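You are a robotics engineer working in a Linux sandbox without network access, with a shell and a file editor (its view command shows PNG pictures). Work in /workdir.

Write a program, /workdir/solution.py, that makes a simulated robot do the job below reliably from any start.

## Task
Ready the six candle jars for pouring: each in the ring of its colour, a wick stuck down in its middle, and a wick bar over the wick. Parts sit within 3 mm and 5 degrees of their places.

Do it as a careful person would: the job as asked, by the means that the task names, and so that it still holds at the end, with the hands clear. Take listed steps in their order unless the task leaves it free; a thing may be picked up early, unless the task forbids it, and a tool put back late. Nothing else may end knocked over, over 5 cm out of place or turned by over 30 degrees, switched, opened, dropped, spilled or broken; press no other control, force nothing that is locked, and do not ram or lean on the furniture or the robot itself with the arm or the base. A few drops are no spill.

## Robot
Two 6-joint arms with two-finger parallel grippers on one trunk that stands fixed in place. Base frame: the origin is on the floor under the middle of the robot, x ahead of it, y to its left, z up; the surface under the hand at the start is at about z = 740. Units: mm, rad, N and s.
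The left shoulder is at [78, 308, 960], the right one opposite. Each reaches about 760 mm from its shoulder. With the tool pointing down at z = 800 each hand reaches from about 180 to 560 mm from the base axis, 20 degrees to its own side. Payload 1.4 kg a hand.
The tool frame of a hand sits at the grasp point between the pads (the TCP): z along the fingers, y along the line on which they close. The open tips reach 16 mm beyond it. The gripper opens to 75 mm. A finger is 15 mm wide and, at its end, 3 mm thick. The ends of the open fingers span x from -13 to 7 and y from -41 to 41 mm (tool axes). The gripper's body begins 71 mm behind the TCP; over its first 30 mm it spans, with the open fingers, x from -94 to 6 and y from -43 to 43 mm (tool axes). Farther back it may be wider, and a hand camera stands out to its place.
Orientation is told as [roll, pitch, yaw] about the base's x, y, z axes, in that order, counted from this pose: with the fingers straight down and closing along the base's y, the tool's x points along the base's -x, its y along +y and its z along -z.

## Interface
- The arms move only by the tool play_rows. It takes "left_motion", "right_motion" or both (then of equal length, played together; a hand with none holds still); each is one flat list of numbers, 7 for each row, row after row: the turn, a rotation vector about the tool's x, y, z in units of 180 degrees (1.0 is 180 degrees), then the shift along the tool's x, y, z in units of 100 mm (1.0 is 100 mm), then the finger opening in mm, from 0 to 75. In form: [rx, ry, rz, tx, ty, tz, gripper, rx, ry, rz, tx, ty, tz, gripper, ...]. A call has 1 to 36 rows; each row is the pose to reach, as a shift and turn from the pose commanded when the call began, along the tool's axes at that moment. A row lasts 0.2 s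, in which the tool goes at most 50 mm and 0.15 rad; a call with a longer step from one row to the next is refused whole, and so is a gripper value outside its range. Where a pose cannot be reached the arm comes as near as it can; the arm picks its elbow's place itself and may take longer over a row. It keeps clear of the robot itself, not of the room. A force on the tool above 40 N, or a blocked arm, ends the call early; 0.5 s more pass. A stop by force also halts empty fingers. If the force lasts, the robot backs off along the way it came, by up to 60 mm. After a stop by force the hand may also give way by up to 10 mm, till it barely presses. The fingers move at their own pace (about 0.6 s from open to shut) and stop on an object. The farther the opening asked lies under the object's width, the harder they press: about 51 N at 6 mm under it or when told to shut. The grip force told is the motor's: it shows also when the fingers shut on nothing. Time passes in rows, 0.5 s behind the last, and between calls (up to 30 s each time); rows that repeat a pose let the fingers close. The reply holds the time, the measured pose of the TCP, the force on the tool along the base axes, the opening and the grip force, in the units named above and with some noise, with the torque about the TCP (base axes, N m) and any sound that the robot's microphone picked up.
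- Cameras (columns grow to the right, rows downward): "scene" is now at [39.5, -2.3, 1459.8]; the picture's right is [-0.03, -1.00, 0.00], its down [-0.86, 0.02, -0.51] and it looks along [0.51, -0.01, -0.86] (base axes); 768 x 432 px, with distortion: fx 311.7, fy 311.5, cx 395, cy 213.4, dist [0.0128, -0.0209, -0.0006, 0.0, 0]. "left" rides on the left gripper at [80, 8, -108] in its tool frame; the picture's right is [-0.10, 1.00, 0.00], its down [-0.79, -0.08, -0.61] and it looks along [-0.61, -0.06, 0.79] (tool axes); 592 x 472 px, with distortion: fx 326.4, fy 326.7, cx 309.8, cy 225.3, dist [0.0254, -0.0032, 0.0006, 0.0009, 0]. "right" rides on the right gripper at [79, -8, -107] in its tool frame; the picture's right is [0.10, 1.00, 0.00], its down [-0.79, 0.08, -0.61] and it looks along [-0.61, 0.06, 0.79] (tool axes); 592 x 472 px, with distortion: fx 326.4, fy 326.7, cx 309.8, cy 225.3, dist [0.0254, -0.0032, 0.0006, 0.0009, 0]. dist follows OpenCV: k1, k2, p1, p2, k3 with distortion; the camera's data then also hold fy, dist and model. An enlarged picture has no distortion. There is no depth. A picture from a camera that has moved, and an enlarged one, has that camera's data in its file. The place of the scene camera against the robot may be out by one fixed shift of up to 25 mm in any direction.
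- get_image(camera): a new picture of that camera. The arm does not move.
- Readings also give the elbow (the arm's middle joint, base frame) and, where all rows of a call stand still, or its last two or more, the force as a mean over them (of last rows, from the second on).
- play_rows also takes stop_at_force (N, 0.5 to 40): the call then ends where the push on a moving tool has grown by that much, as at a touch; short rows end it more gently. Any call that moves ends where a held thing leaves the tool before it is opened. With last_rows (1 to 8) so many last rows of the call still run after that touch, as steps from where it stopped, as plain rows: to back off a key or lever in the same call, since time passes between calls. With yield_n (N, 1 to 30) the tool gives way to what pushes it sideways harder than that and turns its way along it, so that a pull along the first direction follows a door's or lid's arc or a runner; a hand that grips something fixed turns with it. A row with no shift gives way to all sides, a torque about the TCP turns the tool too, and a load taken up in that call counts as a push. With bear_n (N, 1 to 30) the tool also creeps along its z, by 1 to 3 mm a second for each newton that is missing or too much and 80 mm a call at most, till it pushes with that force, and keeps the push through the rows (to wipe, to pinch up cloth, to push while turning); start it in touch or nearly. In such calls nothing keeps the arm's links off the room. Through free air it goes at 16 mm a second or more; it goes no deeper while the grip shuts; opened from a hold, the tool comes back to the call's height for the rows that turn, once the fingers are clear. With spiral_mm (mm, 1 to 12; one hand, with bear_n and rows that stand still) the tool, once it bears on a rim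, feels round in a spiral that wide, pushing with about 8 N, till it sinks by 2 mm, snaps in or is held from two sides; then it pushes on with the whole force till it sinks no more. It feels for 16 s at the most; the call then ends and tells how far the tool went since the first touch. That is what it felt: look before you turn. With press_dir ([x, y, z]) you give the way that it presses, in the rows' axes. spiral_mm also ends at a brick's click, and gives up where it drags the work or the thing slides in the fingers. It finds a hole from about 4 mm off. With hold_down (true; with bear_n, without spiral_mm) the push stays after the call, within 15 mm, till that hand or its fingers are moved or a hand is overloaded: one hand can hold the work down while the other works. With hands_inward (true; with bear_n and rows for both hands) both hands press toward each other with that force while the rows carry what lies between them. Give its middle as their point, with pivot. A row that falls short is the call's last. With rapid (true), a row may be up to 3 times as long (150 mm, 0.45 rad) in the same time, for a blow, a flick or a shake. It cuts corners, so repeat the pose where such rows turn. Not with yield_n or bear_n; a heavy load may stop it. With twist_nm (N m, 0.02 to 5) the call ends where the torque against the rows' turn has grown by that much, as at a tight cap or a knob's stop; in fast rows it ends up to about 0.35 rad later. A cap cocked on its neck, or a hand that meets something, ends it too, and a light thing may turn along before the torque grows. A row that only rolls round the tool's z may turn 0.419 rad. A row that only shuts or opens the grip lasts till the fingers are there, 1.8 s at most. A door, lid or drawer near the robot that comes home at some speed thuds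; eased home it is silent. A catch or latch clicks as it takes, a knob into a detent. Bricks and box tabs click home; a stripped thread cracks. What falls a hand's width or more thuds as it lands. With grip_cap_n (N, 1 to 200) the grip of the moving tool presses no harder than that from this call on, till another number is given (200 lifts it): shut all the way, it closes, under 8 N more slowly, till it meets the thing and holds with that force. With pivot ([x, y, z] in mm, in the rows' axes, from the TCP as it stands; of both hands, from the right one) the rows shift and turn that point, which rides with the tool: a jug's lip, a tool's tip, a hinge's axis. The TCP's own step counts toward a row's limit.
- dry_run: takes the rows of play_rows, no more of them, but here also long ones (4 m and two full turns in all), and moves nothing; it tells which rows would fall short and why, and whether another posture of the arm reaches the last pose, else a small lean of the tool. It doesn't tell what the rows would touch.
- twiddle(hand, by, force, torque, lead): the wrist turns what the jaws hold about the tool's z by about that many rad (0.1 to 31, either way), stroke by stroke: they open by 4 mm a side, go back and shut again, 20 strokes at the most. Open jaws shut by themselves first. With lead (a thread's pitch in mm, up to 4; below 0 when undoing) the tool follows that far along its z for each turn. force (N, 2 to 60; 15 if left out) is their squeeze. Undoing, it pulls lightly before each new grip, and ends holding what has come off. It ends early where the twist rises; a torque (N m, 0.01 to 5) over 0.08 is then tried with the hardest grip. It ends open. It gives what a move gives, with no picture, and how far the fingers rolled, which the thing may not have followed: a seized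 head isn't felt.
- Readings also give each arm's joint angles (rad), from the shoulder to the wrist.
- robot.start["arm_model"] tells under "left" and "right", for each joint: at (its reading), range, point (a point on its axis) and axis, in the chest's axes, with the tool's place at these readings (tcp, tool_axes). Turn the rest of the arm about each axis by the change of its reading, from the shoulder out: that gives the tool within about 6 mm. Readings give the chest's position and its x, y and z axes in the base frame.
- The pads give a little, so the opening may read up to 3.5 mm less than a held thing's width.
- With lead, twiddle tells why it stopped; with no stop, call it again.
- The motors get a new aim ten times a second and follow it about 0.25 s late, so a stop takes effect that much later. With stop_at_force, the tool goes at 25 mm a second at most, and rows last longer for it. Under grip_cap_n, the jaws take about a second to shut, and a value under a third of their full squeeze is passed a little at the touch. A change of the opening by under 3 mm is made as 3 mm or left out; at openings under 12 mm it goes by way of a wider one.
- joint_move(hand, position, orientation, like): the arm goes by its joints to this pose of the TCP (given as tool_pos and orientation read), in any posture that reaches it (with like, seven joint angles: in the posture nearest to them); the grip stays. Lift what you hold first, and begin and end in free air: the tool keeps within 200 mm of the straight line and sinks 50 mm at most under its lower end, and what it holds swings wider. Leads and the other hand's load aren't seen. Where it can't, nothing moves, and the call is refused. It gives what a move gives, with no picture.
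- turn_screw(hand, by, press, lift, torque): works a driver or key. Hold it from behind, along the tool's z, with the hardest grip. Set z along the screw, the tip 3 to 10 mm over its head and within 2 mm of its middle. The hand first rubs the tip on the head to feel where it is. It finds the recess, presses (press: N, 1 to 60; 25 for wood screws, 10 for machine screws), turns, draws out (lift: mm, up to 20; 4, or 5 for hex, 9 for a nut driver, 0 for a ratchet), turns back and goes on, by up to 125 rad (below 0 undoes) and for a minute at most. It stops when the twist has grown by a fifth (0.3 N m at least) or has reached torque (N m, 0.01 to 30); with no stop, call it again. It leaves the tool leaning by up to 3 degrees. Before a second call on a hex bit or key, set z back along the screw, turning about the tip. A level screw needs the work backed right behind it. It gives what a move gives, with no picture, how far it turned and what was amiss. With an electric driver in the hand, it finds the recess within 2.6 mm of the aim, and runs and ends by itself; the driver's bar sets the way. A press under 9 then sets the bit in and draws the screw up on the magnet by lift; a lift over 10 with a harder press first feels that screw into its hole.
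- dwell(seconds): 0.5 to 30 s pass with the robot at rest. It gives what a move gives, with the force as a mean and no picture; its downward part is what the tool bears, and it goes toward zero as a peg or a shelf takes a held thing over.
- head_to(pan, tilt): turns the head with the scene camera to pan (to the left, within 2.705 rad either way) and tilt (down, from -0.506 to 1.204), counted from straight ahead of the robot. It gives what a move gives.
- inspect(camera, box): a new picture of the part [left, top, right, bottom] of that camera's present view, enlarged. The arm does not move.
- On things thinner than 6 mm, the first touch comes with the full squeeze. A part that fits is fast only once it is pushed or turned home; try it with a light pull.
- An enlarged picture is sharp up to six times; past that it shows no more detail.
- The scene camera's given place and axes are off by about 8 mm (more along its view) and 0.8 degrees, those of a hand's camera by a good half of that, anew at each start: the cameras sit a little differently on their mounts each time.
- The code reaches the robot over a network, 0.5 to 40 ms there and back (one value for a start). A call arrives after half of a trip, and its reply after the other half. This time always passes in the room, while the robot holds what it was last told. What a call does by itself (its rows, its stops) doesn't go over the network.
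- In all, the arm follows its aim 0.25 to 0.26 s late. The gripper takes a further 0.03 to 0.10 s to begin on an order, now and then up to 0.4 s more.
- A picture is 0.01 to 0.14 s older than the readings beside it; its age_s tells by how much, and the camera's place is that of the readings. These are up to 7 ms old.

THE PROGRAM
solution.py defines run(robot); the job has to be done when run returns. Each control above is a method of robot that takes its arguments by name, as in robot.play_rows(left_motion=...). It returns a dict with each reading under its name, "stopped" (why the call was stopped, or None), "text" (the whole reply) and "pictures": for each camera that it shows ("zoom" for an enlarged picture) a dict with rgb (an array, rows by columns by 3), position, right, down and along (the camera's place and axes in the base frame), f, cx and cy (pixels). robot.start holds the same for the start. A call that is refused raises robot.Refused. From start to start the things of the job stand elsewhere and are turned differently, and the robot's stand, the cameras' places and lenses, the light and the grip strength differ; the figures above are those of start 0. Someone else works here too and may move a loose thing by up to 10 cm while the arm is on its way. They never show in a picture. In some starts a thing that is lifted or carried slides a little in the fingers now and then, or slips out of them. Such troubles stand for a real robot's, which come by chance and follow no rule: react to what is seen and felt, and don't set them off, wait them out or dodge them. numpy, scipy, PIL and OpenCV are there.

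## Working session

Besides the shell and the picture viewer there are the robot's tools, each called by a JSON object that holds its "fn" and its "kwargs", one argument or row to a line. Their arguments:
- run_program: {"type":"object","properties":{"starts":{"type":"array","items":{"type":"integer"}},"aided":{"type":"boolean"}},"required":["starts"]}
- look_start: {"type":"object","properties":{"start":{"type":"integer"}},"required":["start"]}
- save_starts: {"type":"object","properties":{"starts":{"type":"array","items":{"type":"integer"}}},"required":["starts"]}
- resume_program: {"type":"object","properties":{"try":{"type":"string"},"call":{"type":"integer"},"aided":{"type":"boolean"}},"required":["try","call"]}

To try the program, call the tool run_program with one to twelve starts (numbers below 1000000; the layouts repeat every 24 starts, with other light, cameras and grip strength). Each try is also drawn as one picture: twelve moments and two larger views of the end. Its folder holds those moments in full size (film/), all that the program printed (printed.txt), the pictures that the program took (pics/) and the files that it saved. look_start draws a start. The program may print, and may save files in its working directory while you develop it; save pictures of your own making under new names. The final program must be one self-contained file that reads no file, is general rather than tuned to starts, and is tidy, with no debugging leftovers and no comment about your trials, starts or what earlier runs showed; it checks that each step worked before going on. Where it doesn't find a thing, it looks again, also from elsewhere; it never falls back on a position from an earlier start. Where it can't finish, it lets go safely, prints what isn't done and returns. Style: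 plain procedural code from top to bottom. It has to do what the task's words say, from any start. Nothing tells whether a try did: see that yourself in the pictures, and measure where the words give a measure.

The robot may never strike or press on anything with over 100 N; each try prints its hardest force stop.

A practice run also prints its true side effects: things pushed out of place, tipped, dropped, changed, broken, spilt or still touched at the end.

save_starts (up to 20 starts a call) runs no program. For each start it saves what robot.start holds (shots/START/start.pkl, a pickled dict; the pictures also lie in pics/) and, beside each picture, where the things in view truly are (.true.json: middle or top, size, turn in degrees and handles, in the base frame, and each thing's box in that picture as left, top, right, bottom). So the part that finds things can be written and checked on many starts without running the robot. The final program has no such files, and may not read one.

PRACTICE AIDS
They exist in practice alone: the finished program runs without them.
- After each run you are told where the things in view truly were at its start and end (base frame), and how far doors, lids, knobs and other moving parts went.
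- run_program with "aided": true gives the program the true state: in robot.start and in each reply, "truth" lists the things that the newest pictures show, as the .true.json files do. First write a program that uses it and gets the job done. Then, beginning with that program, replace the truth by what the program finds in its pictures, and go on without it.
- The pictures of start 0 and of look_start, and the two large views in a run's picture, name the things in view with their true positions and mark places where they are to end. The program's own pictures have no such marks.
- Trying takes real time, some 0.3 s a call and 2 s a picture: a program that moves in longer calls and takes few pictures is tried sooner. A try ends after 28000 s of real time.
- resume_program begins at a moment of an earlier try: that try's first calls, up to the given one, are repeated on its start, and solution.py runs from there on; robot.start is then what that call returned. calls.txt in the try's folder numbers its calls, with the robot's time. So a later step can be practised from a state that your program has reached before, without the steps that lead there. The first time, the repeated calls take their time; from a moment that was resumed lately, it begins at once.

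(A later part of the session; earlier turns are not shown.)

```bash
cd /workdir && cat src/h_job.py
```

```text
# ---------------------------------------------------------------- the job

MOST_ROUNDS = 70
MOST_SEARCHES = 3


def set_up(scene):
    """Gets the arms out of the way, finds the board, and calibrates both arms against it."""
    for arm in scene.arms:
        synchronise(arm)
        follow(arm, [[parked(arm)]])
    find_board(scene)
    scene.poster = find_poster(scene)
    for arm in scene.arms:
        calibrate_arm(arm, scene.board)


def report(trouble):
    print("Setback: %s." % trouble)
    note("SETBACK", None, str(trouble))  # DEV


def back_off(scene, move):
    """After a setback: sets down what the hand still holds, or else just clears away."""
    arm, thing = move.pick.arm, move.thing
    try:
        if arm.hold is not None and holds(arm, thing.kind):
            rise(arm, max(5.0, BOARD_TOP + WICK_HEIGHT + 8 - held_pose(arm)[2, 3]))
            spot = cheapest(there.get(move.pick.hold) for there in ways_to_leave(scene, thing))
            set_down(scene, thing, spot or move.pick)
            return
    except Trouble as trouble:
        report(trouble)
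    let_go(arm, arm.width + 14, 45.0)


def make_move(scene, move):
    note("MOVE", None, move.thing.kind, move.thing.pose, move.ring, move.pick.arm.hand, move.cost, move.pick.tool, move.place and move.place.tool)  # DEV
    thing, stance = move.thing, move.pick
    threaded = thing.kind == "bar" and thing.ring is not None and thing.ring == move.ring
    try:
        if move.place is None:
            pinch(scene, thing, stance)
            return
        take(scene, thing, stance)
        if not threaded:
            rise(stance.arm, stance.lift)
            check_grip(stance.arm, thing.kind)
        stance = move.place
        if move.ring is None:
            set_down(scene, thing, stance)
        else:
            place(scene, thing, stance, move.ring, threaded)
    except Trouble as trouble:
        report(trouble)
        scene.setbacks.append(stance.tool)
        back_off(scene, move)


def look_at_seat(scene, thing):
    """Checks a seated part that is in doubt with a hand's camera, each time from another side."""
    top = stack(scene, thing.ring)[-1]
    stance = cheapest(all_stances(scene, top.kind, top.pose, "place", top).values())
    note("DOUBT", None, thing.kind, thing.ring)  # DEV
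    if stance is None:
        thing.good = False
        return
    scene.setbacks.append(stance.tool)
    check_seat(scene, hover_over(scene, stance), thing)


def hand_views(scene, arm):
    """Views of the table from a hand."""
    for yaw, reach in ((35, 250), (35, 430), (0, 430), (0, 250), (-40, 250), (-40, 430)):
        R = rz(SIDE[arm.hand] * yaw * DEG)
        tool = pose(shoulder(arm.hand) + R @ [reach, 0, -50], R @ tool_axes(0, 5 * DEG))
        if stance_cost(arm, tool, 0, [arm.grip], obstacles(scene)) < np.inf:
            travel(scene, arm, joints_for(arm, tool))
            yield look(arm)


def search_for(scene, kind):
    """Looks for missing parts from elsewhere: in other parts of the scene camera's view, then with the hands."""
    scene.tries[kind] += 1
    scene.misses += [thing.pose for thing in of_kind(scene, kind)
                     if thing.ring is None and not misses_at(scene, thing.pose) and not ways_to_take(scene, thing)]
    for x, y in product((300, 720), (520, 0, -520)):
        if is_short(scene, kind):
            view = zoom_on_table(scene, x, y, (220, 280))
            note("SEARCH", view, kind)  # DEV
            add_confirmed(scene, finds(scene, [(view, candidates(scene, view, kind))], kind))
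    for arm in scene.arms:
        for view in hand_views(scene, arm) if is_short(scene, kind) else ():
            note("SEARCH", view, kind)  # DEV
            add_loose(scene, finds(scene, [(view, candidates(scene, view, kind))], kind))
            if not is_short(scene, kind):
                break
        park(scene, arm)


def choose_move(scene):
    """Jars come first, then wicks, then bars."""
    for kind in KINDS:
        move = next_move(scene, kind)
        if move is None and open_rings(scene, kind) and scene.tries[kind] < MOST_SEARCHES:
            search_for(scene, kind)
            move = next_move(scene, kind)
        if move:
            return move
    return None


def one_round(scene):
    """Looks the table over and does the next thing; tells whether there was anything to do."""
    for arm in scene.arms:
        park(scene, arm)
    survey(scene)
    note("SURVEY", None, [sum(t.ring is None for t in of_kind(scene, k)) for k in KINDS], "%.0f s" % time.process_time())  # DEV
    LOG.append(("things", pickle.dumps([scene.things, scene.board, scene.cards, scene.poster, [a.calibration for a in scene.arms]])))  # DEV
    doubtful = [thing for ring in range(len(RINGS)) for thing in stack(scene, ring) if thing.good is None]
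    if doubtful:
        look_at_seat(scene, doubtful[0])
        return True
    move = choose_move(scene)
    if move:
        make_move(scene, move)
    return move is not None


def run(robot):
    scene = SimpleNamespace(robot=robot, arms=[make_arm(robot, hand) for hand in SIDE], things=[], cards=[],
                            setbacks=[], misses=[], tries=Counter())
    SCENES.append(scene)  # DEV
    try:
        set_up(scene)
    except Trouble as trouble:
        print("Nothing is done: %s." % trouble)
        return
    for _ in range(MOST_ROUNDS):
        try:
            if not one_round(scene):
                break
        except Trouble as trouble:
            report(trouble)
    for kind in KINDS:
        for ring in range(len(RINGS)):
            if not is_done(scene, kind, ring):
                print("Not done: the %s of ring %d." % (kind, ring + 1))
```

```bash
cd /workdir && cat src/g_hands.py
```

```text
# ---------------------------------------------------------------- picking up and setting down
# While a part is held, arm.hold is its pose in the tool's axes.

WEIGHT = {"jar": 1.0, "wick": 0.0, "bar": 0.1}
PRESS = 10.0
MISFIT_ACCEPTED = {"jar": 0.9, "wick": 0.65, "bar": 0.65}


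def travel(scene, arm, goal, load=None):
    """Takes the hand, with the thing that it holds, to a posture in free air."""
    points = apply(arm.hold, part_skin(load.kind)) if load else np.zeros((0, 3))
    follow(arm, [[q] for q in route(arm, goal, obstacles(scene, load), points)])


def park(scene, arm):
    if np.abs(arm.q - parked(arm)).max() > 0.1:
        travel(scene, arm, parked(arm))
        synchronise(arm)


def slide(arm, tool, pace=0.5, free=True):
    follow(arm, [straight(arm, tool_pose(arm), tool)], pace, free)


def rise(arm, height):
    slide(arm, shifted(tool_pose(arm), height * EZ), free=False)


def held_pose(arm):
    return tool_pose(arm) @ arm.hold


def holds(arm, kind):
    return THICKNESS[kind] - 4.5 < arm.width < THICKNESS[kind] + 3 and arm.width > 0.8


def check_grip(arm, kind):
    if not holds(arm, kind):
        raise Trouble("the fingers do not hold the %s" % kind)


def hover_over(scene, stance):
    """Takes the open hand to a stance's height above it, and gives the view from there."""
    stance.arm.grip = stance.opening
    travel(scene, stance.arm, nearest_joints(stance.arm, shifted(stance.tool, stance.lift * EZ)))
    return look(stance.arm)


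def see_again(scene, view, thing):
    """Where a view from the hand shows a thing that is about to be taken."""
    if thing.ring is not None:
        seen = see_seated(scene, view, thing.kind, thing.ring, thing.pose)
        if seen is None:
            thing.good = None
            raise Trouble("the %s is not seen at its ring" % thing.kind)
        return seen
    seen = recognise(scene, view, thing.kind, thing.pose, 0.12, 0.7)
    note("pick", view, thing.kind, thing.pose, seen and seen.pose, seen and seen.support)  # DEV
    if seen is None:
        scene.misses.append(thing.pose)
        raise Trouble("the %s is not where it was" % thing.kind)
    return seen.pose


def reach_for(scene, thing, stance):
    """Brings the open fingers round a thing, and moves the stance to where the thing is found."""
    arm, kind = stance.arm, thing.kind
    seen = see_again(scene, hover_over(scene, stance), thing)
    change, thing.pose = upright(seen) @ inv(upright(thing.pose)), seen
    stance.tool, stance.part = change @ stance.tool, change @ stance.part
    slide(arm, shifted(stance.tool, 7 * EZ))
    aim(arm, TCP, stance.tool[:3, 3], 1.0)
    sink(arm, TCP, stance.tool[2, 3])
    miss = tool_pose(arm)[:3, 3] - stance.tool[:3, 3]
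    note("reached", None, miss)  # DEV
    if miss[2] > 3:
        sink(arm, TCP, stance.tool[2, 3])
    if tool_pose(arm)[2, 3] > stance.tool[2, 3] + 5:
        raise Trouble("the fingers do not get down to the %s" % kind)


def take(scene, thing, stance):
    """Grips a thing. The pads centre it and turn it their way, but leave its swing between them as it is."""
    arm = stance.arm
    reach_for(scene, thing, stance)
    set_grip(arm, 0)
    check_grip(arm, thing.kind)
    planned = inv(stance.tool) @ stance.part
    arm.hold = nudged(planned, step_to(planned, inv(tool_pose(arm)) @ stance.part) * [1, 0, 1, 0, 1, 0])
    note("grip", None, thing.kind, arm.hold[:3, 3], arm.width)  # DEV
    arm.load = WEIGHT[thing.kind]
    thing.ring = thing.good = None


def pinch(scene, thing, stance):
    """Closes the fingers on a bar and opens them again, which turns it their way."""
    reach_for(scene, thing, stance)
    set_grip(stance.arm, 0)
    note("pinch", None, stance.arm.width)  # DEV
    thing.pose = stance.part
    let_go(stance.arm, stance.arm.width + 15, stance.lift)


def let_go(arm, opening, lift):
    set_grip(arm, min(opening, OPEN))
    arm.hold, arm.load = None, 0.0
    rise(arm, lift)


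def see_load(arm, kind, insist=True, inside=None):
    """Takes a picture and corrects the hold by it; the part may have slid and swung between the pads."""
    check_grip(arm, kind)
    view = look(arm)
    T, hidden = view.tool @ arm.hold, inside and jar_wall(view, inside.pose)
    swing = np.r_[np.cross(view.tool[:3, 1], view.tool[:3, :3] @ arm.hold[:3, 3]), view.tool[:3, 1]]
    fits = []
    for slip, sway in ((0.2, 0.2),) if inside else ((2.5, 1.5), (6.0, 6.0)):
        spread = np.c_[leeway((slip, 1.2, slip), (0.7 * DEG, 0, 0.7 * DEG), view.tool[:3, :3]), swing * sway * DEG]
        fits.append(fit(view, kind, T, spread, hidden))
        note("held", view, kind, T, fits[-1].pose, fits[-1].support, fits[-1].count)  # DEV
    seen = fits[-1] if fits[-1].support > fits[0].support + 0.07 else fits[0]
    if seen.support > 0.45:
        arm.hold = inv(view.tool) @ seen.pose
    elif insist:
        raise Trouble("the %s is not seen in the hand" % kind)
    view.masked |= cover(view, [apply(view.tool @ arm.hold, piece) for piece in PIECES[kind]])
    return view


def goal_for(scene, view, kind, ring):
    goal = see_goal(scene, view, kind, ring)
    if goal is None:
        raise Trouble("the jar is not seen in its ring")
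    return goal[:3, 3]


def bring(arm, stance, place, pace=0.5):
    """Takes the held part straight to a place, turned as planned."""
    slide(arm, pose(place, stance.part[:3, :3]) @ inv(arm.hold), pace)


def carry_over(scene, thing, stance, aside=0.0):
    part = shifted(stance.part, stance.lift * EZ + aside)
    travel(scene, stance.arm, nearest_joints(stance.arm, part @ inv(stance.arm.hold)), thing)


def lower(arm, goal, depth, tolerance):
    """Lowers the held part's foot through goal and on by depth, and gives how far above goal it ends."""
    foot = arm.hold[:3, 3]
    miss = aim(arm, foot, goal, tolerance)
    note("aimed", None, miss, held_pose(arm)[:3, 3] - goal)  # DEV
    sink(arm, foot, goal[2] - depth)
    note("sunk", None, held_pose(arm)[:3, 3] - goal, lean(held_pose(arm)) / DEG)  # DEV
    return held_pose(arm)[2, 3] - goal[2]


def set_down(scene, thing, stance):
    """Sets the held thing down on the table or the card."""
    arm = stance.arm
    carry_over(scene, thing, stance)
    bring(arm, stance, stance.part[:3, 3] + 8 * EZ)
    lower(arm, stance.part[:3, 3], 1.5, 2.0)
    thing.pose = stance.part
    let_go(arm, RELEASE_OPENING[thing.kind], stance.lift)


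def place_jar(scene, stance, ring):
    arm = stance.arm
    goal = goal_for(scene, see_load(arm, "jar"), "jar", ring)
    for _ in range(3):
        bring(arm, stance, goal + (POCKET_DEPTH + 8) * EZ)
        goal = goal_for(scene, see_load(arm, "jar"), "jar", ring)
        lower(arm, goal + (POCKET_DEPTH - 2) * EZ, 2.0, 0.7)
        glide(arm, arm.hold[:3, 3], goal - 1.5 * EZ)
        note("down", None, held_pose(arm)[:3, 3] - goal, lean(held_pose(arm)) / DEG)  # DEV
        if held_pose(arm)[2, 3] < goal[2] + POCKET_DEPTH / 2:
            return
    raise Trouble("the jar does not go into its ring")


def press(arm, point, force):
    """Pushes straight down through a point that rests on something, then eases off; tells whether it got there."""
    pushing, felt = arm.q + arm.bias, 0.0
    for _ in range(3):
        pushing = pushing + lead_for(arm, arm.q, point, felt - force)
        play(arm, list(np.linspace(arm.command, pushing, 7)[1:]) + [pushing] * 5)
        felt = max(0.0, arm.force[2])
        note("press", None, held_pose(arm)[:3, 3], arm.force)  # DEV
        if felt > 0.75 * force:
            break
    play(arm, np.linspace(pushing, pushing + 0.85 * (arm.q + arm.bias - pushing), 5)[1:])
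    note("eased", None, held_pose(arm)[:3, 3], arm.force)  # DEV
    return felt > 0.75 * force


def place_wick(scene, stance, ring):
    arm = stance.arm
    goal = goal_for(scene, see_load(arm, "wick"), "wick", ring)
    bring(arm, stance, goal + 8 * EZ)
    goal = goal_for(scene, see_load(arm, "wick", False, seated(scene, "jar", ring)), "wick", ring)
    lower(arm, goal, 2.0, 0.5)
    for _ in range(3):
        if np.linalg.norm(held_pose(arm)[:2, 3] - goal[:2]) > 1.2:
            glide(arm, arm.hold[:3, 3], goal + 6 * EZ)
            lower(arm, goal, 2.0, 0.5)
    if not press(arm, arm.hold[:3, 3], PRESS):
        raise Trouble("the wick was not pressed down")


def slot_offset(stance):
    """How far the middle of the slot lies beside that of the underside, for a bar that is held rolled."""
    return BAR_HEIGHT / 2 * (stance.part[:3, 2] * [1, 1, 0])


def thread_bar(scene, stance, ring):
    """Brings the bar's slot down over the wick's tip."""
    arm, slot = stance.arm, slot_offset(stance)
    view = see_load(arm, "bar")
    goal, wick = goal_for(scene, view, "bar", ring), measure(scene, view, "wick", ring)
    if wick is None:
        seated(scene, "wick", ring).good = None
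        raise Trouble("the wick is not seen in its jar")
    tip = apply(wick.pose, WICK_HEIGHT * EZ) + goal - seat(scene, "bar", ring)[:3, 3] - goal_shift(scene, "bar", ring)
    bring(arm, stance, tip - slot + 7 * EZ)
    lower(arm, tip - slot / 2, 5.0, 0.7)
    bring(arm, stance, goal - slot + 10 * EZ, 0.25)
    if held_pose(arm)[2, 3] > goal[2] + 20:
        raise Trouble("the bar does not go over the wick")


def land_bar(scene, stance, ring):
    """Sets the threaded bar on the jar's rim; held rolled, it touches with its lower edge first."""
    goal = goal_for(scene, see_load(stance.arm, "bar", False), "bar", ring)
    touch = BAR_HALF[1] * np.sin(lean(stance.part))
    lower(stance.arm, goal - slot_offset(stance) + (touch + 2.5) * EZ, 2.5, 0.6)


def check_seat(scene, view, thing):
    """Settles by a view from the hand whether a part sits well, sits amiss, or is not at its seat at all."""
    seen = measure(scene, view, thing.kind, thing.ring) or measure(scene, view, thing.kind, thing.ring, STRAY_LEEWAY)
    thing.looks += 1
    if seen is None:
        if thing.looks >= MOST_LOOKS:
            scene.misses.append(thing.pose)
            lost = KINDS[KINDS.index(thing.kind):]
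            scene.things = [other for other in scene.things if other.ring != thing.ring or other.kind not in lost]
        raise Trouble("the %s is not seen at its place" % thing.kind)
    note("CHECK", None, thing.kind, thing.ring, seen.misfit)  # DEV
    accepted = MISFIT_ACCEPTED[thing.kind] + 0.1 * (scene.tries[thing.kind, thing.ring] - 1)
    thing.pose, thing.good = seen.pose, seen.misfit < np.clip(accepted, 0.65, 0.9)


def place(scene, thing, stance, ring, threaded):
    """Seats the held thing and looks whether it sits well. A bar may be on its wick already."""
    arm, kind = stance.arm, thing.kind
    if threaded:
        bring(arm, stance, held_pose(arm)[:3, 3] + 9 * EZ, 0.25)
    elif kind == "bar":
        carry_over(scene, thing, stance, -20 * np.sign(stance.part[0, 1]) * stance.part[:3, 1])
        thread_bar(scene, stance, ring)
    else:
        carry_over(scene, thing, stance)
    {"jar": place_jar, "wick": place_wick, "bar": land_bar}[kind](scene, stance, ring)
    thing.pose, thing.ring, thing.good, thing.looks = seat(scene, kind, ring), ring, None, 0
    scene.tries[kind, ring] += 1
    let_go(arm, stance.opening, stance.lift)
    check_seat(scene, look(arm), thing)
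```

```bash
cd /workdir && cat src/d_arm.py
```

```text
# ---------------------------------------------------------------- the arms
# An arm's calibration holds, in this order: shift and turn of its base, five joint offsets,
# four joints' sag for each N m, shift and turn of its camera.

USUAL_CALIBRATION = np.r_[np.zeros(4), -0.8 * DEG, np.zeros(6), 0.4e-3, 1.0e-3, 6e-3, 23e-3, np.zeros(6)]
CALIBRATION_SCATTER = np.r_[25, 25, 8, 0.5 * DEG, 0.7 * DEG, [1.2 * DEG] * 3, [3 * DEG] * 3,
                            0.4e-3, 0.7e-3, 4e-3, 10e-3, 4, 4, 8, [0.35 * DEG] * 3]
YAW_PLAY = 0.15 * DEG
FRICTION = np.array([4, 14, 9, 6, 7, 6]) * 1e-3  # how far a sliding joint trails its command
JITTER = np.array([3, 4, 5, 3.5, 2.3, 2.5]) * 1e-3  # how far from its mark a joint comes to rest
USUAL_BIAS = np.array([0, 1, -4, 1, 0, 0]) * 1e-3  # command less reading at which a joint bears no friction
STIFFNESS = np.array([80, 80, 80, 10, 10, 10.0])  # N m / rad
OPEN = 75.0
TCP = np.zeros(3)


class Trouble(Exception):
    """A step did not work out; the scene has to be looked at anew."""


def make_arm(robot, hand):
    arm = SimpleNamespace(robot=robot, hand=hand, calibration=USUAL_CALIBRATION.copy(), sightings=[], slack=0.0,
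                          q=None, command=None, grip=OPEN, bias=None, hold=None, load=0.0)
    take_readings(arm, robot.start)
    return arm


def take_readings(arm, reply):
    """The joint angles are told coarsely; the finely told place of the tool sharpens them."""
    a, side = reply[arm.hand + "_joint angles"], SIDE[arm.hand]
    q = np.array([-side * a[0], a[1], a[3] - np.pi / 2, a[4] - np.pi / 2, side * (a[5] - np.pi / 2), side * a[6]])
    T, origins, axes = chain(arm.hand, q)
    q += np.linalg.pinv(np.cross(axes, T[:3, 3] - origins).T) @ (reply[arm.hand + "_tool_pos"] - T[:3, 3])
    if arm.q is not None:
        arm.slack = np.clip(arm.slack + q[0] - arm.q[0], -YAW_PLAY, YAW_PLAY)
    arm.q, arm.width, arm.force = q, reply[arm.hand + "_width"], np.array(reply[arm.hand + "_wrist_force"])


def joint_errors(hand, q, calibration, slack):
    return np.r_[-slack, calibration[6:11]] + np.r_[0, calibration[11:15], 0] * gravity_torque(hand, q)


def base_error(hand, calibration):
    return nudged(pose(shoulder(hand)), calibration[:6]) @ pose(-shoulder(hand))


def true_pose(hand, q, calibration, slack):
    return base_error(hand, calibration) @ forward(hand, q + joint_errors(hand, q, calibration, slack))


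def tool_pose(arm, q=None):
    """Where the tool truly is at these readings, or now."""
    return true_pose(arm.hand, arm.q if q is None else q, arm.calibration, arm.slack)


def joints_for(arm, T):
    """The readings at which the tool truly is at T."""
    q = inverse(arm.hand, inv(base_error(arm.hand, arm.calibration)) @ T)
    return q - joint_errors(arm.hand, q, arm.calibration, arm.slack) if q[2] > STRAIGHT else np.r_[q[:2], -np.pi, q[3:]]


def nearest_joints(arm, T):
    """The readings for T or, if that lies too far out, for the first pose in reach on the way to the shoulder."""
    q = joints_for(arm, T)
    while q[2] < Q_MIN[2] + 0.08:
        T = shifted(T, 2 * unit(shoulder(arm.hand) - T[:3, 3]))
        q = joints_for(arm, T)
    return q


def lead_for(arm, q, point, force):
    """How far the soft joints must be commanded ahead for a point of the tool to push upward with a force."""
    T, origins, axes = chain(arm.hand, q)
    return force * np.cross(axes, apply(T, point) - origins)[:, 2] / 1000 / STIFFNESS


def synchronise(arm):
    """Rows count from the last command; this makes that command known by going to where the arm is."""
    arm.command, arm.bias = np.clip(arm.q, Q_MIN + [0, 0, 0.1, 0, 0, 0], Q_MAX), USUAL_BIAS.copy()
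    T = forward(arm.hand, arm.command)
    angles = Rotation.from_matrix(T[:3, :3] @ DOWN).as_euler("xyz")
    try:
        take_readings(arm, arm.robot.joint_move(hand=arm.hand, position=T[:3, 3].tolist(), orientation=angles.tolist()))
    except arm.robot.Refused as refusal:
        print("The %s arm stays as it is: %s" % (arm.hand, refusal))


def play(arm, commands):
    """Plays joint commands, one for each row."""
    commands = np.clip(commands, Q_MIN - 0.02, Q_MAX + 0.02)
    for first in range(0, len(commands), 36):
        start, part, rows = inv(forward(arm.hand, arm.command)), commands[first:first + 36], []
        for q in part:
            T = start @ forward(arm.hand, q)
            rows += [*(rotvec(T[:3, :3]) / np.pi), *(T[:3, 3] / 100), arm.grip]
        try:
            reply = arm.robot.play_rows(**{arm.hand + "_motion": [float(v) for v in rows]})
        except arm.robot.Refused as refusal:
            raise Trouble("a move was refused: %s" % refusal)
        arm.command = part[-1]
        take_readings(arm, reply)
        LOG.append(("play", arm.hand, reply["time_s"], arm.command.copy(), arm.q.copy(), arm.force, arm.width, reply["stopped"], {k:v for k,v in reply.items() if k in ("text","truth")}))  # DEV
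        if reply["stopped"] or "out of reach" in reply["text"]:
            synchronise(arm)
            raise Trouble(reply["stopped"] or "the %s arm fell short" % arm.hand)


def eased(hand, path, pace):
    """Rows along a joint path that start and end softly; pace is the share of the top speed."""
    path = np.array(path)
    fine = np.vstack([np.linspace(a, b, 6, endpoint=False) for a, b in zip(path, path[1:])] + [path[-1:]])
    poses = [forward(hand, q) for q in fine]
    steps = np.array([step_to(a, b) for a, b in zip(poses, poses[1:])])
    cost = np.maximum(np.linalg.norm(steps[:, :3], axis=1) / 46, np.linalg.norm(steps[:, 3:], axis=1) / 0.138)
    along = np.r_[0, np.cumsum(cost + 1e-9)]
    count = int(np.ceil(along[-1] / pace + min(2, 3 * along[-1])))
    speed = np.minimum(1, np.minimum(np.arange(count) + 1, count - np.arange(count)) / 3)
    marks = np.cumsum(speed) / speed.sum() * along[-1]
    return list(np.array([np.interp(marks, along, fine[:, j]) for j in range(6)]).T)


def follow(arm, legs, pace=1.0, free=True):
    """Moves along joint paths. Moving joints are led by their friction, the others are left at ease."""
    rows, command, last, way = [], arm.command, arm.q, np.zeros(6)
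    for leg in legs:
        path = [command]
        for q in leg:
            moves = np.abs(q - last) > 1.5e-3
            way, last = np.where(moves, np.sign(q - last), way), np.where(moves, q, last)
            command = q + arm.bias + way * FRICTION + lead_for(arm, q, TCP, arm.load)
            path.append(command)
        rows += eased(arm.hand, path, pace)
    play(arm, rows)
    if free:
        arm.bias += np.abs(way) * np.clip(0.35 * (last - arm.q), -4e-3, 4e-3)


def straight(arm, A, B):
    """Joint path along the straight line between two tool poses."""
    step = step_to(A, B)
    count = int(max(np.linalg.norm(step[:3]) / 15, np.linalg.norm(step[3:]) / 0.15)) + 1
    return [nearest_joints(arm, nudged(A, step * (k + 1) / count)) for k in range(count)]


def set_grip(arm, width):
    arm.grip = float(width)
    play(arm, [arm.command] * 2)


def point_rates(arm, point):
    """How a point that rides with the tool moves for each joint's turn, one column a joint."""
    T, origins, axes = chain(arm.hand, arm.q + joint_errors(arm.hand, arm.q, arm.calibration, arm.slack))
    return base_error(arm.hand, arm.calibration)[:3, :3] @ np.cross(axes, apply(T, point) - origins).T


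def trim(arm, point, goal, gauge, joints=(1, 3, 4), tries=8, free=True):
    """Moves as few joints as need be till each entry of gauge @ (goal - point) is within 1.

    The joints stick and slip, so each try ends a little off by chance; the first good one is kept.
    """
    for attempt in range(tries + 1):
        error = gauge @ (goal - apply(tool_pose(arm), point))
        if np.abs(error).max() < 1 + 0.06 * attempt or attempt == tries:
            return np.abs(error).max()
        options = []
        for subset in range(1, 2 ** len(joints)):
            used = [j for k, j in enumerate(joints) if subset >> k & 1]
            rates = gauge @ point_rates(arm, point)[:, used]
            change = np.linalg.solve(rates.T @ rates + 200 * np.eye(len(used)), rates.T @ error)
            miss = np.sum((rates @ change - error) ** 2) + np.sum((rates * JITTER[used]) ** 2) / 2
            options.append((miss + 200 * change @ change, used, change))
        _, used, change = min(options, key=lambda option: option[0])
        q = arm.q.copy()
        q[used] += np.sign(change) * np.clip(np.abs(change), 3e-3, 0.08)
        follow(arm, [[q]], 0.4, free)


def aim(arm, point, goal, tolerance, free=True):
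    """Sets the wrist so that the point will meet its goal when the arm sinks by its shoulder alone."""
    arc = point_rates(arm, point)[:, 1]
    return trim(arm, point, goal, np.c_[np.eye(2), -arc[:2] / arc[2]] / tolerance, (3, 4), free=free)


def sink(arm, point, z, free=False):
    """Lowers a point to a height by the shoulder alone, the steadiest way that the arm can move."""
    q = arm.q.copy()
    q[1] += (z - apply(tool_pose(arm), point)[2]) / point_rates(arm, point)[2, 1]
    if q[1] > arm.q[1] + 2e-3:
        follow(arm, [[q]], 0.2, free)


def glide(arm, point, goal, free=False):
    """A short straight move of a point, by shoulder and wrist."""
    q, joints = arm.q.copy(), [1, 3, 4]
    q[joints] += np.linalg.solve(point_rates(arm, point)[:, joints], goal - apply(tool_pose(arm), point))
    follow(arm, [[q]], 0.2, free)


def parked(arm):
    """The posture in which an arm is clear of the table and out of the scene camera's view."""
    return np.array([0.25 * SIDE[arm.hand], -0.38, 0.0, -0.15, 0, 0])


def camera_pose(arm, sighting, calibration):
    mount = sighting.mount @ nudged(pose(), calibration[15:])
    return true_pose(arm.hand, sighting.q, calibration, sighting.slack) @ mount


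def look(arm):
    """A view from the hand's camera, taken once the arm has settled, with the hand itself masked."""
    take_readings(arm, arm.robot.dwell(seconds=0.5))
    reply = arm.robot.get_image(camera=arm.hand)
    picture = reply["pictures"][arm.hand]
    view = make_view(picture)
    view.sighting = SimpleNamespace(q=arm.q, slack=arm.slack, mount=inv(forward(arm.hand, arm.q)) @ view.given)
    view.camera, view.tool = camera_pose(arm, view.sighting, arm.calibration), tool_pose(arm)
    view.masked = cover(view, [apply(view.tool, piece) for piece in hand_pieces(arm.hand, arm.width)[:3]])
    log_view(view, ("look", arm.hand, pack(picture), vars(view.sighting).copy(), view.camera, view.tool, arm.width, reply.get('truth')))  # DEV
    return view


def calibrate(arm, board):
    """Fits the arm's calibration to all its sightings of the board."""
    def residuals(x):
        calibration = USUAL_CALIBRATION + x * CALIBRATION_SCATTER
        seen = [s.weight @ step_to(board, camera_pose(arm, s, calibration) @ s.board) for s in arm.sightings]
        return np.concatenate(seen + [x])

    result = least_squares(residuals, (arm.calibration - USUAL_CALIBRATION) / CALIBRATION_SCATTER, max_nfev=6)
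    arm.calibration = USUAL_CALIBRATION + result.x * CALIBRATION_SCATTER
    return result.fun[:6 * len(arm.sightings)].reshape(-1, 6)


def swivel(view, T, shift, turn):
    """The leeway of a thing in a view whose camera may be shifted and turned."""
    spread = leeway(shift, turn)
    spread[:3, 3:] = np.cross(spread[3:, 3:].T, T[:3, 3] - view.camera[:3, 3]).T
    return spread


def board_viewpoints(arm, board, count):
    """Joint angles, as unlike each other as can be, from which the hand's camera sees the board."""
    rng, found = np.random.default_rng(1), []
    for _ in range(1200):
        target = apply(board, rng.uniform(-1, 1, 3) * [25, 60, 0])
        yaw = heading(target - shoulder(arm.hand)) + rng.uniform(-85, 85) * DEG
        R = tool_axes(yaw, rng.uniform(0, 45) * DEG, rng.uniform(-12, 12) * DEG)
        T = pose(target - R @ ([80, 0, -107] + rng.uniform(220, 340) * unit(np.array([-0.3, 0, 1]))), R)
        q = joints_for(arm, T)
        if within_limits(q, 0.12) and 900 < T[2, 3] and T[0, 3] < 600:
            found.append(q)
    found = np.array(found)
    scaled = (found - found.mean(0)) / found.std(0)
    chosen = [np.argmin((scaled ** 2).sum(1))]
    while len(chosen) < count:
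        chosen.append(np.argmax(np.linalg.norm(scaled[:, None] - scaled[chosen], axis=2).min(1)))
    return sorted(found[chosen], key=lambda q: q[5])


def calibrate_arm(arm, board):
    for q in board_viewpoints(arm, board, 10):
        follow(arm, [[q]])
        view = look(arm)
        seen = fit(view, "board", board, swivel(view, board, 8.0, (3 if len(arm.sightings) < 2 else 1.5) * DEG))
        if seen.count > 130 and seen.support > 0.75:
            scatter = np.linalg.inv(seen.information) + np.diag([0.3] * 3 + [0.05 * DEG] * 3) ** 2
            view.sighting.board = inv(view.camera) @ seen.pose
            view.sighting.weight = np.linalg.inv(np.linalg.cholesky(scatter))
            arm.sightings.append(view.sighting)
            calibrate(arm, board)
    follow(arm, [[parked(arm)]])
```

```bash
cd /workdir && cat src/e_scene.py
```

```text
# ---------------------------------------------------------------- finding things on the table

KINDS = ("jar", "wick", "bar")
HEIGHT = {"jar": JAR_HEIGHT, "wick": WICK_HEIGHT, "bar": BAR_HEIGHT}
SEAT_HEIGHT = {"jar": -POCKET_DEPTH, "wick": JAR_FLOOR - POCKET_DEPTH, "bar": JAR_HEIGHT - POCKET_DEPTH - BOSS_HEIGHT}
LEAST_SUPPORT = {"jar": 0.5, "wick": 0.55, "bar": 0.6}
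LEAST_APART = {"jar": 50.0, "wick": 15.0, "bar": 15.0}
SEAT_LEEWAY = {"jar": ((2, 2, 2), (0.5, 0.5, 0)), "wick": ((2, 2, 0), (0, 0, 0)), "bar": ((2, 2, 1), (1, 1, 5))}
STRAY_LEEWAY = {"jar": ((4, 4, 3), (4, 4, 0)), "wick": ((7, 7, 0), (0, 0, 0)), "bar": ((6, 6, 3), (4, 4, 15))}
SHIFT_ALLOWED, TURN_ALLOWED = 3.0, 5 * DEG
SEATED_SUPPORT = 0.45
PERCH = 5 * DEG
MOST_LOOKS = 3
MOST_MISSES = 3
TALL = 1100.0


def seat(scene, kind, ring):
    """The pose in which a part is to end; a bar lies along the board's long side."""
    return scene.board @ pose(RINGS[ring] + SEAT_HEIGHT[kind] * EZ, rz(np.pi / 2))


def make_thing(kind, T, ring=None, merit=0.0):
    """A part: the ring that it is at, whether it sits well there (None: in doubt), and the rings that it suits."""
    return SimpleNamespace(kind=kind, pose=T, ring=ring, good=None, rings=range(len(RINGS)), looks=0, merit=merit)


def middle(thing):
    return apply(thing.pose, [0, 0, HEIGHT[thing.kind] / 2])


def floors(scene):
    """What parts can rest on, besides the table."""
    return [column(scene.board, BOARD_TOP, BOARD_HALF)] + [column(T, CARD_TOP, CARD_HALF) for T in scene.cards]


def grounded(scene, places):
    """These places, set down on what lies under them."""
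    tops = np.where(plan_distances(floors(scene), places) == 0, np.array(floors(scene))[:, -1:], TABLE)
    return np.c_[places[:, :2], tops.max(0)]


def scene_view(scene, picture):
    view = make_view(picture)
    view.camera = view.given @ scene.camera_error
    log_view(view, ("scene", pack(picture), view.camera))  # DEV
    return view


def zoom_on(scene, points):
    """An enlarged view from the scene camera that takes in these points."""
    full = np.array(scene.overview.masked.shape[::-1])
    pixels = project(scene.overview, points)
    size = full * np.clip(np.max(np.ptp(pixels, axis=0) / full), 1 / 6, 0.9)
    low = np.clip((pixels.min(0) + pixels.max(0) - size) / 2, 0, full - size - 1)
    box = [int(v) for v in (*low, *(low + size))]
    return scene_view(scene, scene.robot.inspect(camera="scene", box=box)["pictures"]["zoom"])


def tint(scene, colours):
    """Colours without their brightness and the camera's cast: red against green, and yellow against blue."""
    r, g, b = np.moveaxis(np.log(colours + 4) - np.log(scene.grey), -1, 0)
    return np.stack([(r - g) / 1.4, (r + g - 2 * b) / 2.4], -1)


def colours_at(view, points):
    return sample(view.rgb, project(view, points))


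def tint_at(scene, view, points):
    return np.median(tint(scene, colours_at(view, points)), axis=0)


def find_board(scene):
    """Finds the board, which fixes the world, and the scene camera's true place against it."""
    for pan in (0.0, 0.25, -0.25):
        scene.robot.head_to(pan=pan, tilt=0.98)
        scene.camera_error = pose()
        view = scene.overview = scene_view(scene, scene.robot.get_image(camera="scene")["pictures"]["scene"])
        places, turns = grid((350, -400), (700, 400), 4.0, BOARD_TOP), [rz(yaw * DEG) for yaw in (-6, 0, 6)]
        rough = best_matches(view, "board", places, turns, 1)[0]
        rough = fit(view, "board", rough, leeway((4, 4, 10), (0, 0, 4 * DEG))).pose
        scene.board = shifted(rough, (BOARD_TOP - rough[2, 3]) * EZ)
        close = zoom_on(scene, apply(rough, block(BOARD_HALF + 10, 0, 0)))
        seen = fit(close, "board", rough, swivel(close, rough, 5.0, 0.7 * DEG))
        if seen.support > 0.7:
            scene.camera_error = inv(close.given) @ scene.board @ inv(seen.pose) @ close.given
            view.camera, close.camera = view.given @ scene.camera_error, close.given @ scene.camera_error
            table = apply(scene.board, grid((-280, -400), (200, 400), 10.0, TABLE - BOARD_TOP))
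            scene.grey = np.median(colours_at(view, table), axis=0)
            band = circle((RING_OUTER + POCKET_RADIUS) / 2, 0, 24)
            scene.ring_tints = np.array([tint_at(scene, close, apply(scene.board, band + ring)) for ring in RINGS])
            return
    raise Trouble("the board was not found")


def find_poster(scene):
    """The poster, as an obstacle: the foot of the large light patch behind the board."""
    low = scene.board[:2, 3] + [BOARD_HALF[0] + 20, -450]
    places = grid(low, low + [280, 900], 2.0, TABLE)
    light = colours_at(scene.overview, places.reshape(-1, len(np.unique(places[:, 0])), 3)).min(2)
    mask = cv2.morphologyEx(np.uint8(light > np.percentile(light, [25, 95]).mean()), cv2.MORPH_CLOSE, np.ones((3, 3)))
    cv2.drawContours(mask, cv2.findContours(mask, cv2.RETR_EXTERNAL, cv2.CHAIN_APPROX_SIMPLE)[0], -1, 1, -1)
    mask = cv2.morphologyEx(mask, cv2.MORPH_OPEN, cv2.getStructuringElement(cv2.MORPH_ELLIPSE, (15, 15)))
    patches = cv2.findContours(mask, cv2.RETR_EXTERNAL, cv2.CHAIN_APPROX_SIMPLE)[0]
    if not patches:
        return []
    corners = low + 2.0 * cv2.convexHull(max(patches, key=cv2.contourArea))[:, 0] - scene.overview.camera[:2, 3]
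    sides = np.roll(corners, 1, axis=0) - corners
    front = sides[np.argmax(np.abs(sides[:, 1]) * (corners[:, 0] < corners[:, 0].min() + 60))]
    axes = pose(scene.overview.camera[:3, 3], rz(wrap(heading(front) - np.pi / 2, np.pi)))
    x, y = (corners @ axes[:2, :2]).T
    y *= x.min() / x
    return [column(axes @ pose([x.min() + 100, (y.min() + y.max()) / 2, 0]), TALL, (100, np.ptp(y) / 2 + 10))]


def find_card(scene, views):
    """The card on which the wicks stand: where it last was, else anywhere."""
    guesses = scene.cards
    for afresh in (False, True):
        if afresh:
            places = grid((200, -650), (700, 650), 5.0, CARD_TOP)
            shade = tint(scene, colours_at(scene.overview, places))
            places = places[(shade[:, 1] - shade[:, 0] > 0.06) & (plan_distances(floors(scene)[:1], places)[0] > 50)]
            guesses = best_matches(scene.overview, "card", places, [rz(yaw * DEG) for yaw in range(0, 180, 4)], 2)
        for seen in (fit(view, "card", T, leeway((3, 3, 0), (0, 0, 2 * DEG))) for T in guesses for view in views):
            if seen.support * seen.count > 110:
                return [seen.pose]
    return []


def best_matches(view, kind, places, turns, count):
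    """The poses, apart from each other, at which a view looks most like this shape."""
    if len(places) == 0:
        return []
    scores = scan(view, kind, turns, places)
    best, found = scores.max(0), []
    for _ in range(count):
        k = best.argmax()
        found.append(pose(places[k], turns[scores[:, k].argmax()]))
        best[np.linalg.norm(places - places[k], axis=1) < 20] = -1
    return found


def candidates(scene, view, kind):
    """Where upright things of this kind may stand."""
    places = grounded(scene, grid((150, -760), (820, 760), 3.0, 0.0))
    mark = {"jar": [JAR_BORE, 0, JAR_HEIGHT], "wick": [0, 0, 10], "bar": [0, 0, BAR_HEIGHT]}[kind]
    busy = cv2.GaussianBlur(np.hypot(view.edges[..., 0], view.edges[..., 1]), (0, 0), 3)
    busy *= 1 - covering(view, scene.things)
    places = places[np.concatenate([sample(busy, project(view, part + mark)) for part in np.array_split(places, 8)]) > 0.22]
    if scene.poster:
        places = places[plan_distances(scene.poster, places)[0] > 0]
    return best_matches(view, kind, places, [rz(yaw * DEG) for yaw in range(0, 180, 10 if kind == "bar" else 180)], 10)


def covering(view, things):
    return cover(view, [apply(thing.pose, piece) for thing in things for piece in PIECES[thing.kind]], 2)


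def in_front(view, things, T):
    """Mask of those things that are nearer to the camera than T, seen from above."""
    def distance(place):
        return np.linalg.norm((place - view.camera)[:2, 3])
    return covering(view, [thing for thing in things if distance(thing.pose) < distance(T) - 15])


def stands_out(view, T, hidden):
    """Whether a wick at T shows as a line that differs alike from what is on either side of it."""
    points, tangents = straight_edge(10 * EZ, WICK_HEIGHT * EZ)
    points = apply(T, points)
    across = 2.4 * WICK_RADIUS * unit(np.cross(T[:3, 2], T[:3, 3] - view.camera[:3, 3]))
    left, centre, right = (colours_at(view, points + side * across) for side in (-1, 0, 1))
    shown = sample(hidden, project(view, points)) == 0
    return shown.any() and np.mean(((centre - left) * (centre - right)).sum(1)[shown] > view.noise ** 2) > 0.5


def by_tip(view, T, hidden):
    """A wick at T, moved along the line of sight to where the stroke that it draws in the picture ends."""
    rises = np.arange(-12, 7, 0.2)
    points = apply(T, np.outer(WICK_HEIGHT + rises, EZ))
    if sample(1 - (hidden | view.masked), project(view, points)).min() < 1:
        return T
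    sight = apply(T, WICK_HEIGHT * EZ) - view.camera[:3, 3]
    across = 2 * WICK_RADIUS * unit(np.cross(EZ, sight))
    left, centre, right = (colours_at(view, points + side * across) for side in (-1, 0, 1))
    own = np.median(centre[rises < -7], axis=0)
    likeness = np.linalg.norm(centre - (left + right) / 2, axis=1) - np.linalg.norm(centre - own, axis=1)
    slope = min(2.0, np.hypot(sight[0], sight[1]) / abs(sight[2]))
    return shifted(T, rises[np.cumsum(likeness).argmax()] * slope * unit(sight * [1, 1, 0]))


def misses_at(scene, T):
    """How often a hand has found nothing at this place."""
    return sum(np.linalg.norm((T - other)[:3, 3]) < 8 for other in scene.misses)


def recognise(scene, view, kind, T, leniency=0.0, z_leeway=0.0):
    """The loose thing of this kind that the view shows near T, or None."""
    hidden = in_front(view, scene.things, T)
    seen = fit(view, kind, T, leeway((3, 3, z_leeway), (0, 0, 4 * DEG * (kind == "bar"))), hidden)
    thing = make_thing(kind, seen.pose, merit=seen.support ** 2 * np.sqrt(seen.count))
    thing.support = seen.support  # DEV
    if seen.count < 20 or seen.support < LEAST_SUPPORT[kind] - leniency:
        return None
    if kind == "jar":
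        shade = tint_at(scene, view, apply(seen.pose, circle((JAR_RADIUS + JAR_BORE) / 2, JAR_HEIGHT, 32)))
        hues = unit(scene.ring_tints)
        thing.rings = np.flatnonzero(hues @ hues[np.argmax(hues @ shade)] > 0.9)
        return thing if np.linalg.norm(shade) > 0.06 else None
    if kind == "bar":
        shade = tint_at(scene, view, apply(seen.pose, [[x, 0, BAR_HEIGHT] for x in (-30, -20, 20, 30)]))
        return thing if shade[1] - shade[0] > 0.04 and shade[0] > -0.1 else None
    return thing if stands_out(view, seen.pose, hidden | view.masked) else None


def jar_wall(view, T):
    """Mask of what a jar hides of its inside."""
    mouth = cover(view, [apply(T, circle(JAR_BORE - 2, JAR_HEIGHT, 24))], 0)
    return cover(view, [apply(T, PIECES["jar"][0])], 0) & (1 - mouth)


def pocket_edge(view, T):
    """Mask of where the board hides the foot of a seated jar."""
    mouth = cover(view, [apply(T, circle(POCKET_RADIUS, POCKET_DEPTH, 24))], 0)
    return cover(view, [apply(T, circle(POCKET_RADIUS, 0, 24))], 2) & (1 - mouth)


def of_kind(scene, kind):
    return [thing for thing in scene.things if thing.kind == kind]


def seated(scene, kind, ring):
    return next((thing for thing in of_kind(scene, kind) if thing.ring == ring), None)


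def stack(scene, ring):
    """The parts that are at a ring, from the lowest up."""
    return list(filter(None, (seated(scene, kind, ring) for kind in KINDS)))


def perched_bar(view, level, hidden, otherwise):
    """The pose of a bar that has one end of its boss on the jar's rim, if that fits the view better than a level one."""
    fits = [fit(view, "bar", level @ pose(abs(end) * BOSS_HEIGHT / 2 * EZ, ry(end * PERCH)),
                leeway((2, 2, 0.2), (0, 0, 3 * DEG)), hidden) for end in (0, -1, 1)]
    best = max(fits, key=lambda seen: seen.support)
    note("perch", view, *[seen.support for seen in fits])  # DEV
    return best.pose if best.support > fits[0].support + 0.025 else otherwise


def see_seated(scene, view, kind, ring, T, leeways=SEAT_LEEWAY):
    """The pose, near T, in which a view shows a part at its ring, or None."""
    shape, bar = kind, seated(scene, "bar", ring)
    hidden = in_front(view, scene.things, T)
    if kind == "jar":
        hidden |= covering(view, [bar] if bar else []) | pocket_edge(view, T)
    elif kind == "wick" and bar:
        shape = "wick end"
    elif kind == "wick":
        hidden |= jar_wall(view, shifted(T, -JAR_FLOOR * EZ))
    shift, turn = leeways[kind]
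    seen = fit(view, shape, T, leeway(shift, np.array(turn) * DEG), hidden)
    note("seat", view, shape, T, seen.pose, seen.support, seen.count, ring)  # DEV
    if seen.support < (SEATED_SUPPORT if leeways is SEAT_LEEWAY else LEAST_SUPPORT[kind]):
        return None
    if kind == "wick":
        return by_tip(view, seen.pose, hidden)
    if kind == "bar" and leeways is SEAT_LEEWAY:
        return perched_bar(view, shifted(upright(seen.pose), (T - seen.pose)[2, 3] * EZ), hidden, seen.pose)
    return seen.pose


def see_goal(scene, view, kind, ring):
    """The seat for a part as this view shows it, which takes out the camera's error; None if it is not seen."""
    T = seat(scene, kind, ring)
    if kind == "jar":
        hidden = covering(view, [thing for thing in scene.things if thing.ring is not None])
        seen = fit(view, "board", scene.board, swivel(view, scene.board, 0.8, 0.2 * DEG), hidden)
        note("board", view, "board", scene.board, seen.pose, seen.support, seen.count)  # DEV
        return pose((seen.pose @ inv(scene.board) @ T)[:3, 3], T[:3, :3]) if seen.support > 0.6 else T
    jar = seat(scene, "jar", ring)
    seen = see_seated(scene, view, "jar", ring, shifted(jar, 2 * goal_shift(scene, kind, ring)))
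    if seen is None:
        return None
    return shifted(T, apply(seen, JAR_HEIGHT * EZ) - apply(jar, JAR_HEIGHT * EZ) - goal_shift(scene, kind, ring))


def goal_shift(scene, kind, ring):
    """Wick and bar go halfway between the middle of the ring and that of the jar, which has a little play in it."""
    if kind == "jar":
        return np.zeros(3)
    return (seated(scene, "jar", ring).pose - seat(scene, "jar", ring))[:3, 3] * [0.5, 0.5, 0]


def measure(scene, view, kind, ring, leeways=SEAT_LEEWAY):
    """A seated part's pose by this view and its misfit, as a share of what the job allows; None if it is not seen."""
    goal = see_goal(scene, view, kind, ring)
    seen = None if goal is None else see_seated(scene, view, kind, ring, goal, leeways)
    if seen is None:
        return None
    shift = (seen - goal)[:3, 3]
    turn = wrap(heading(seen[:3, 0]) - heading(goal[:3, 0]), np.pi) if kind == "bar" else 0.0
    note("measure", view, kind, ring, None, shift + goal_shift(scene, kind, ring), turn / DEG, lean(seen) / DEG)  # DEV
    return SimpleNamespace(
        pose=pose(seat(scene, kind, ring)[:3, 3] + goal_shift(scene, kind, ring) + shift, seen[:3, :3]),
        misfit=max(np.linalg.norm(shift * [1, 1, 0.6]) / SHIFT_ALLOWED, np.hypot(lean(seen), turn) / TURN_ALLOWED))


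def review_seats(scene, view):
    """Puts in doubt those seated parts that the view does not show well in their places."""
    for ring in range(len(RINGS)):
        for thing in stack(scene, ring):
            seen = measure(scene, view, thing.kind, ring)
            if thing.good and thing.looks < MOST_LOOKS and (seen is None or seen.misfit > 0.8):
                thing.good = None


def in_view(view, kind, T):
    pixels = project(view, apply(T, np.vstack(PIECES[kind])))
    return bool(np.all(pixels > 3) and np.all(pixels < np.array(view.masked.shape[::-1]) - 3))


def is_short(scene, kind):
    """Whether parts of this kind are missing; finds that have failed a hand before do not count."""
    sure = [thing for thing in of_kind(scene, kind) if thing.ring is not None or not misses_at(scene, thing.pose)]
    return len(sure) < len(RINGS)


def is_wanted(scene, thing):
    """Whether a find is of a kind that is short, and is neither known already nor known to be false."""
    gaps = [np.linalg.norm(middle(thing) - middle(other)) for other in of_kind(scene, thing.kind)]
    return (is_short(scene, thing.kind) and min(gaps, default=np.inf) > LEAST_APART[thing.kind]
            and misses_at(scene, thing.pose) < MOST_MISSES)


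def finds(scene, view_poses, kind):
    """The upright things of a kind that these views show near these poses."""
    return [recognise(scene, view, kind, T) for view, poses in view_poses for T in poses if in_view(view, kind, T)]


def ranked(scene, found):
    return sorted(filter(None, found), key=lambda thing: -thing.merit / (1 + misses_at(scene, thing.pose)))


def add_loose(scene, found):
    for thing in ranked(scene, found):
        if is_wanted(scene, thing):
            scene.things.append(thing)


def add_confirmed(scene, found):
    """Adds those finds that a much enlarged view bears out."""
    for rough in ranked(scene, found):
        if is_wanted(scene, rough):
            view = zoom_on(scene, apply(rough.pose, np.vstack(PIECES[rough.kind])))
            thing = recognise(scene, view, rough.kind, rough.pose, 0.1)
            note("confirm", view, rough.kind, rough.pose, thing and thing.pose, thing and thing.support, rough.support)  # DEV
            add_loose(scene, [thing])


def add_fallen_in(scene, view, kind):
    """Adds the wicks or bars that have come down in or on a seated jar."""
    for ring in range(len(RINGS)):
        if is_short(scene, kind) and kind != "jar" and len(stack(scene, ring)) == KINDS.index(kind):
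            seen = measure(scene, view, kind, ring, STRAY_LEEWAY)
            if seen and not misses_at(scene, seen.pose):
                scene.things.append(make_thing(kind, seen.pose, ring))


def zoom_on_table(scene, x, y, half):
    return zoom_on(scene, block(half, TABLE, TABLE + JAR_HEIGHT) + [x, scene.board[1, 3] + y, 0])


def survey(scene):
    """Looks the table over with the scene camera: first where things last were, then everywhere."""
    earlier = [thing for thing in scene.things if thing.ring is None and not misses_at(scene, thing.pose)]
    scene.things = [thing for thing in scene.things if thing.ring is not None]
    close = zoom_on(scene, apply(scene.board, block(BOARD_HALF, 0, 85)))
    review_seats(scene, close)
    views = [zoom_on_table(scene, 510, y, (300, 290)) for y in (250, -230)]
    scene.cards = find_card(scene, views)
    for kind in KINDS:
        places = [thing.pose for thing in earlier if thing.kind == kind]
        add_loose(scene, finds(scene, [(view, places) for view in views], kind))
        add_fallen_in(scene, close, kind)
        if is_short(scene, kind):
            add_confirmed(scene, finds(scene, [(view, candidates(scene, view, kind)) for view in views], kind))
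```

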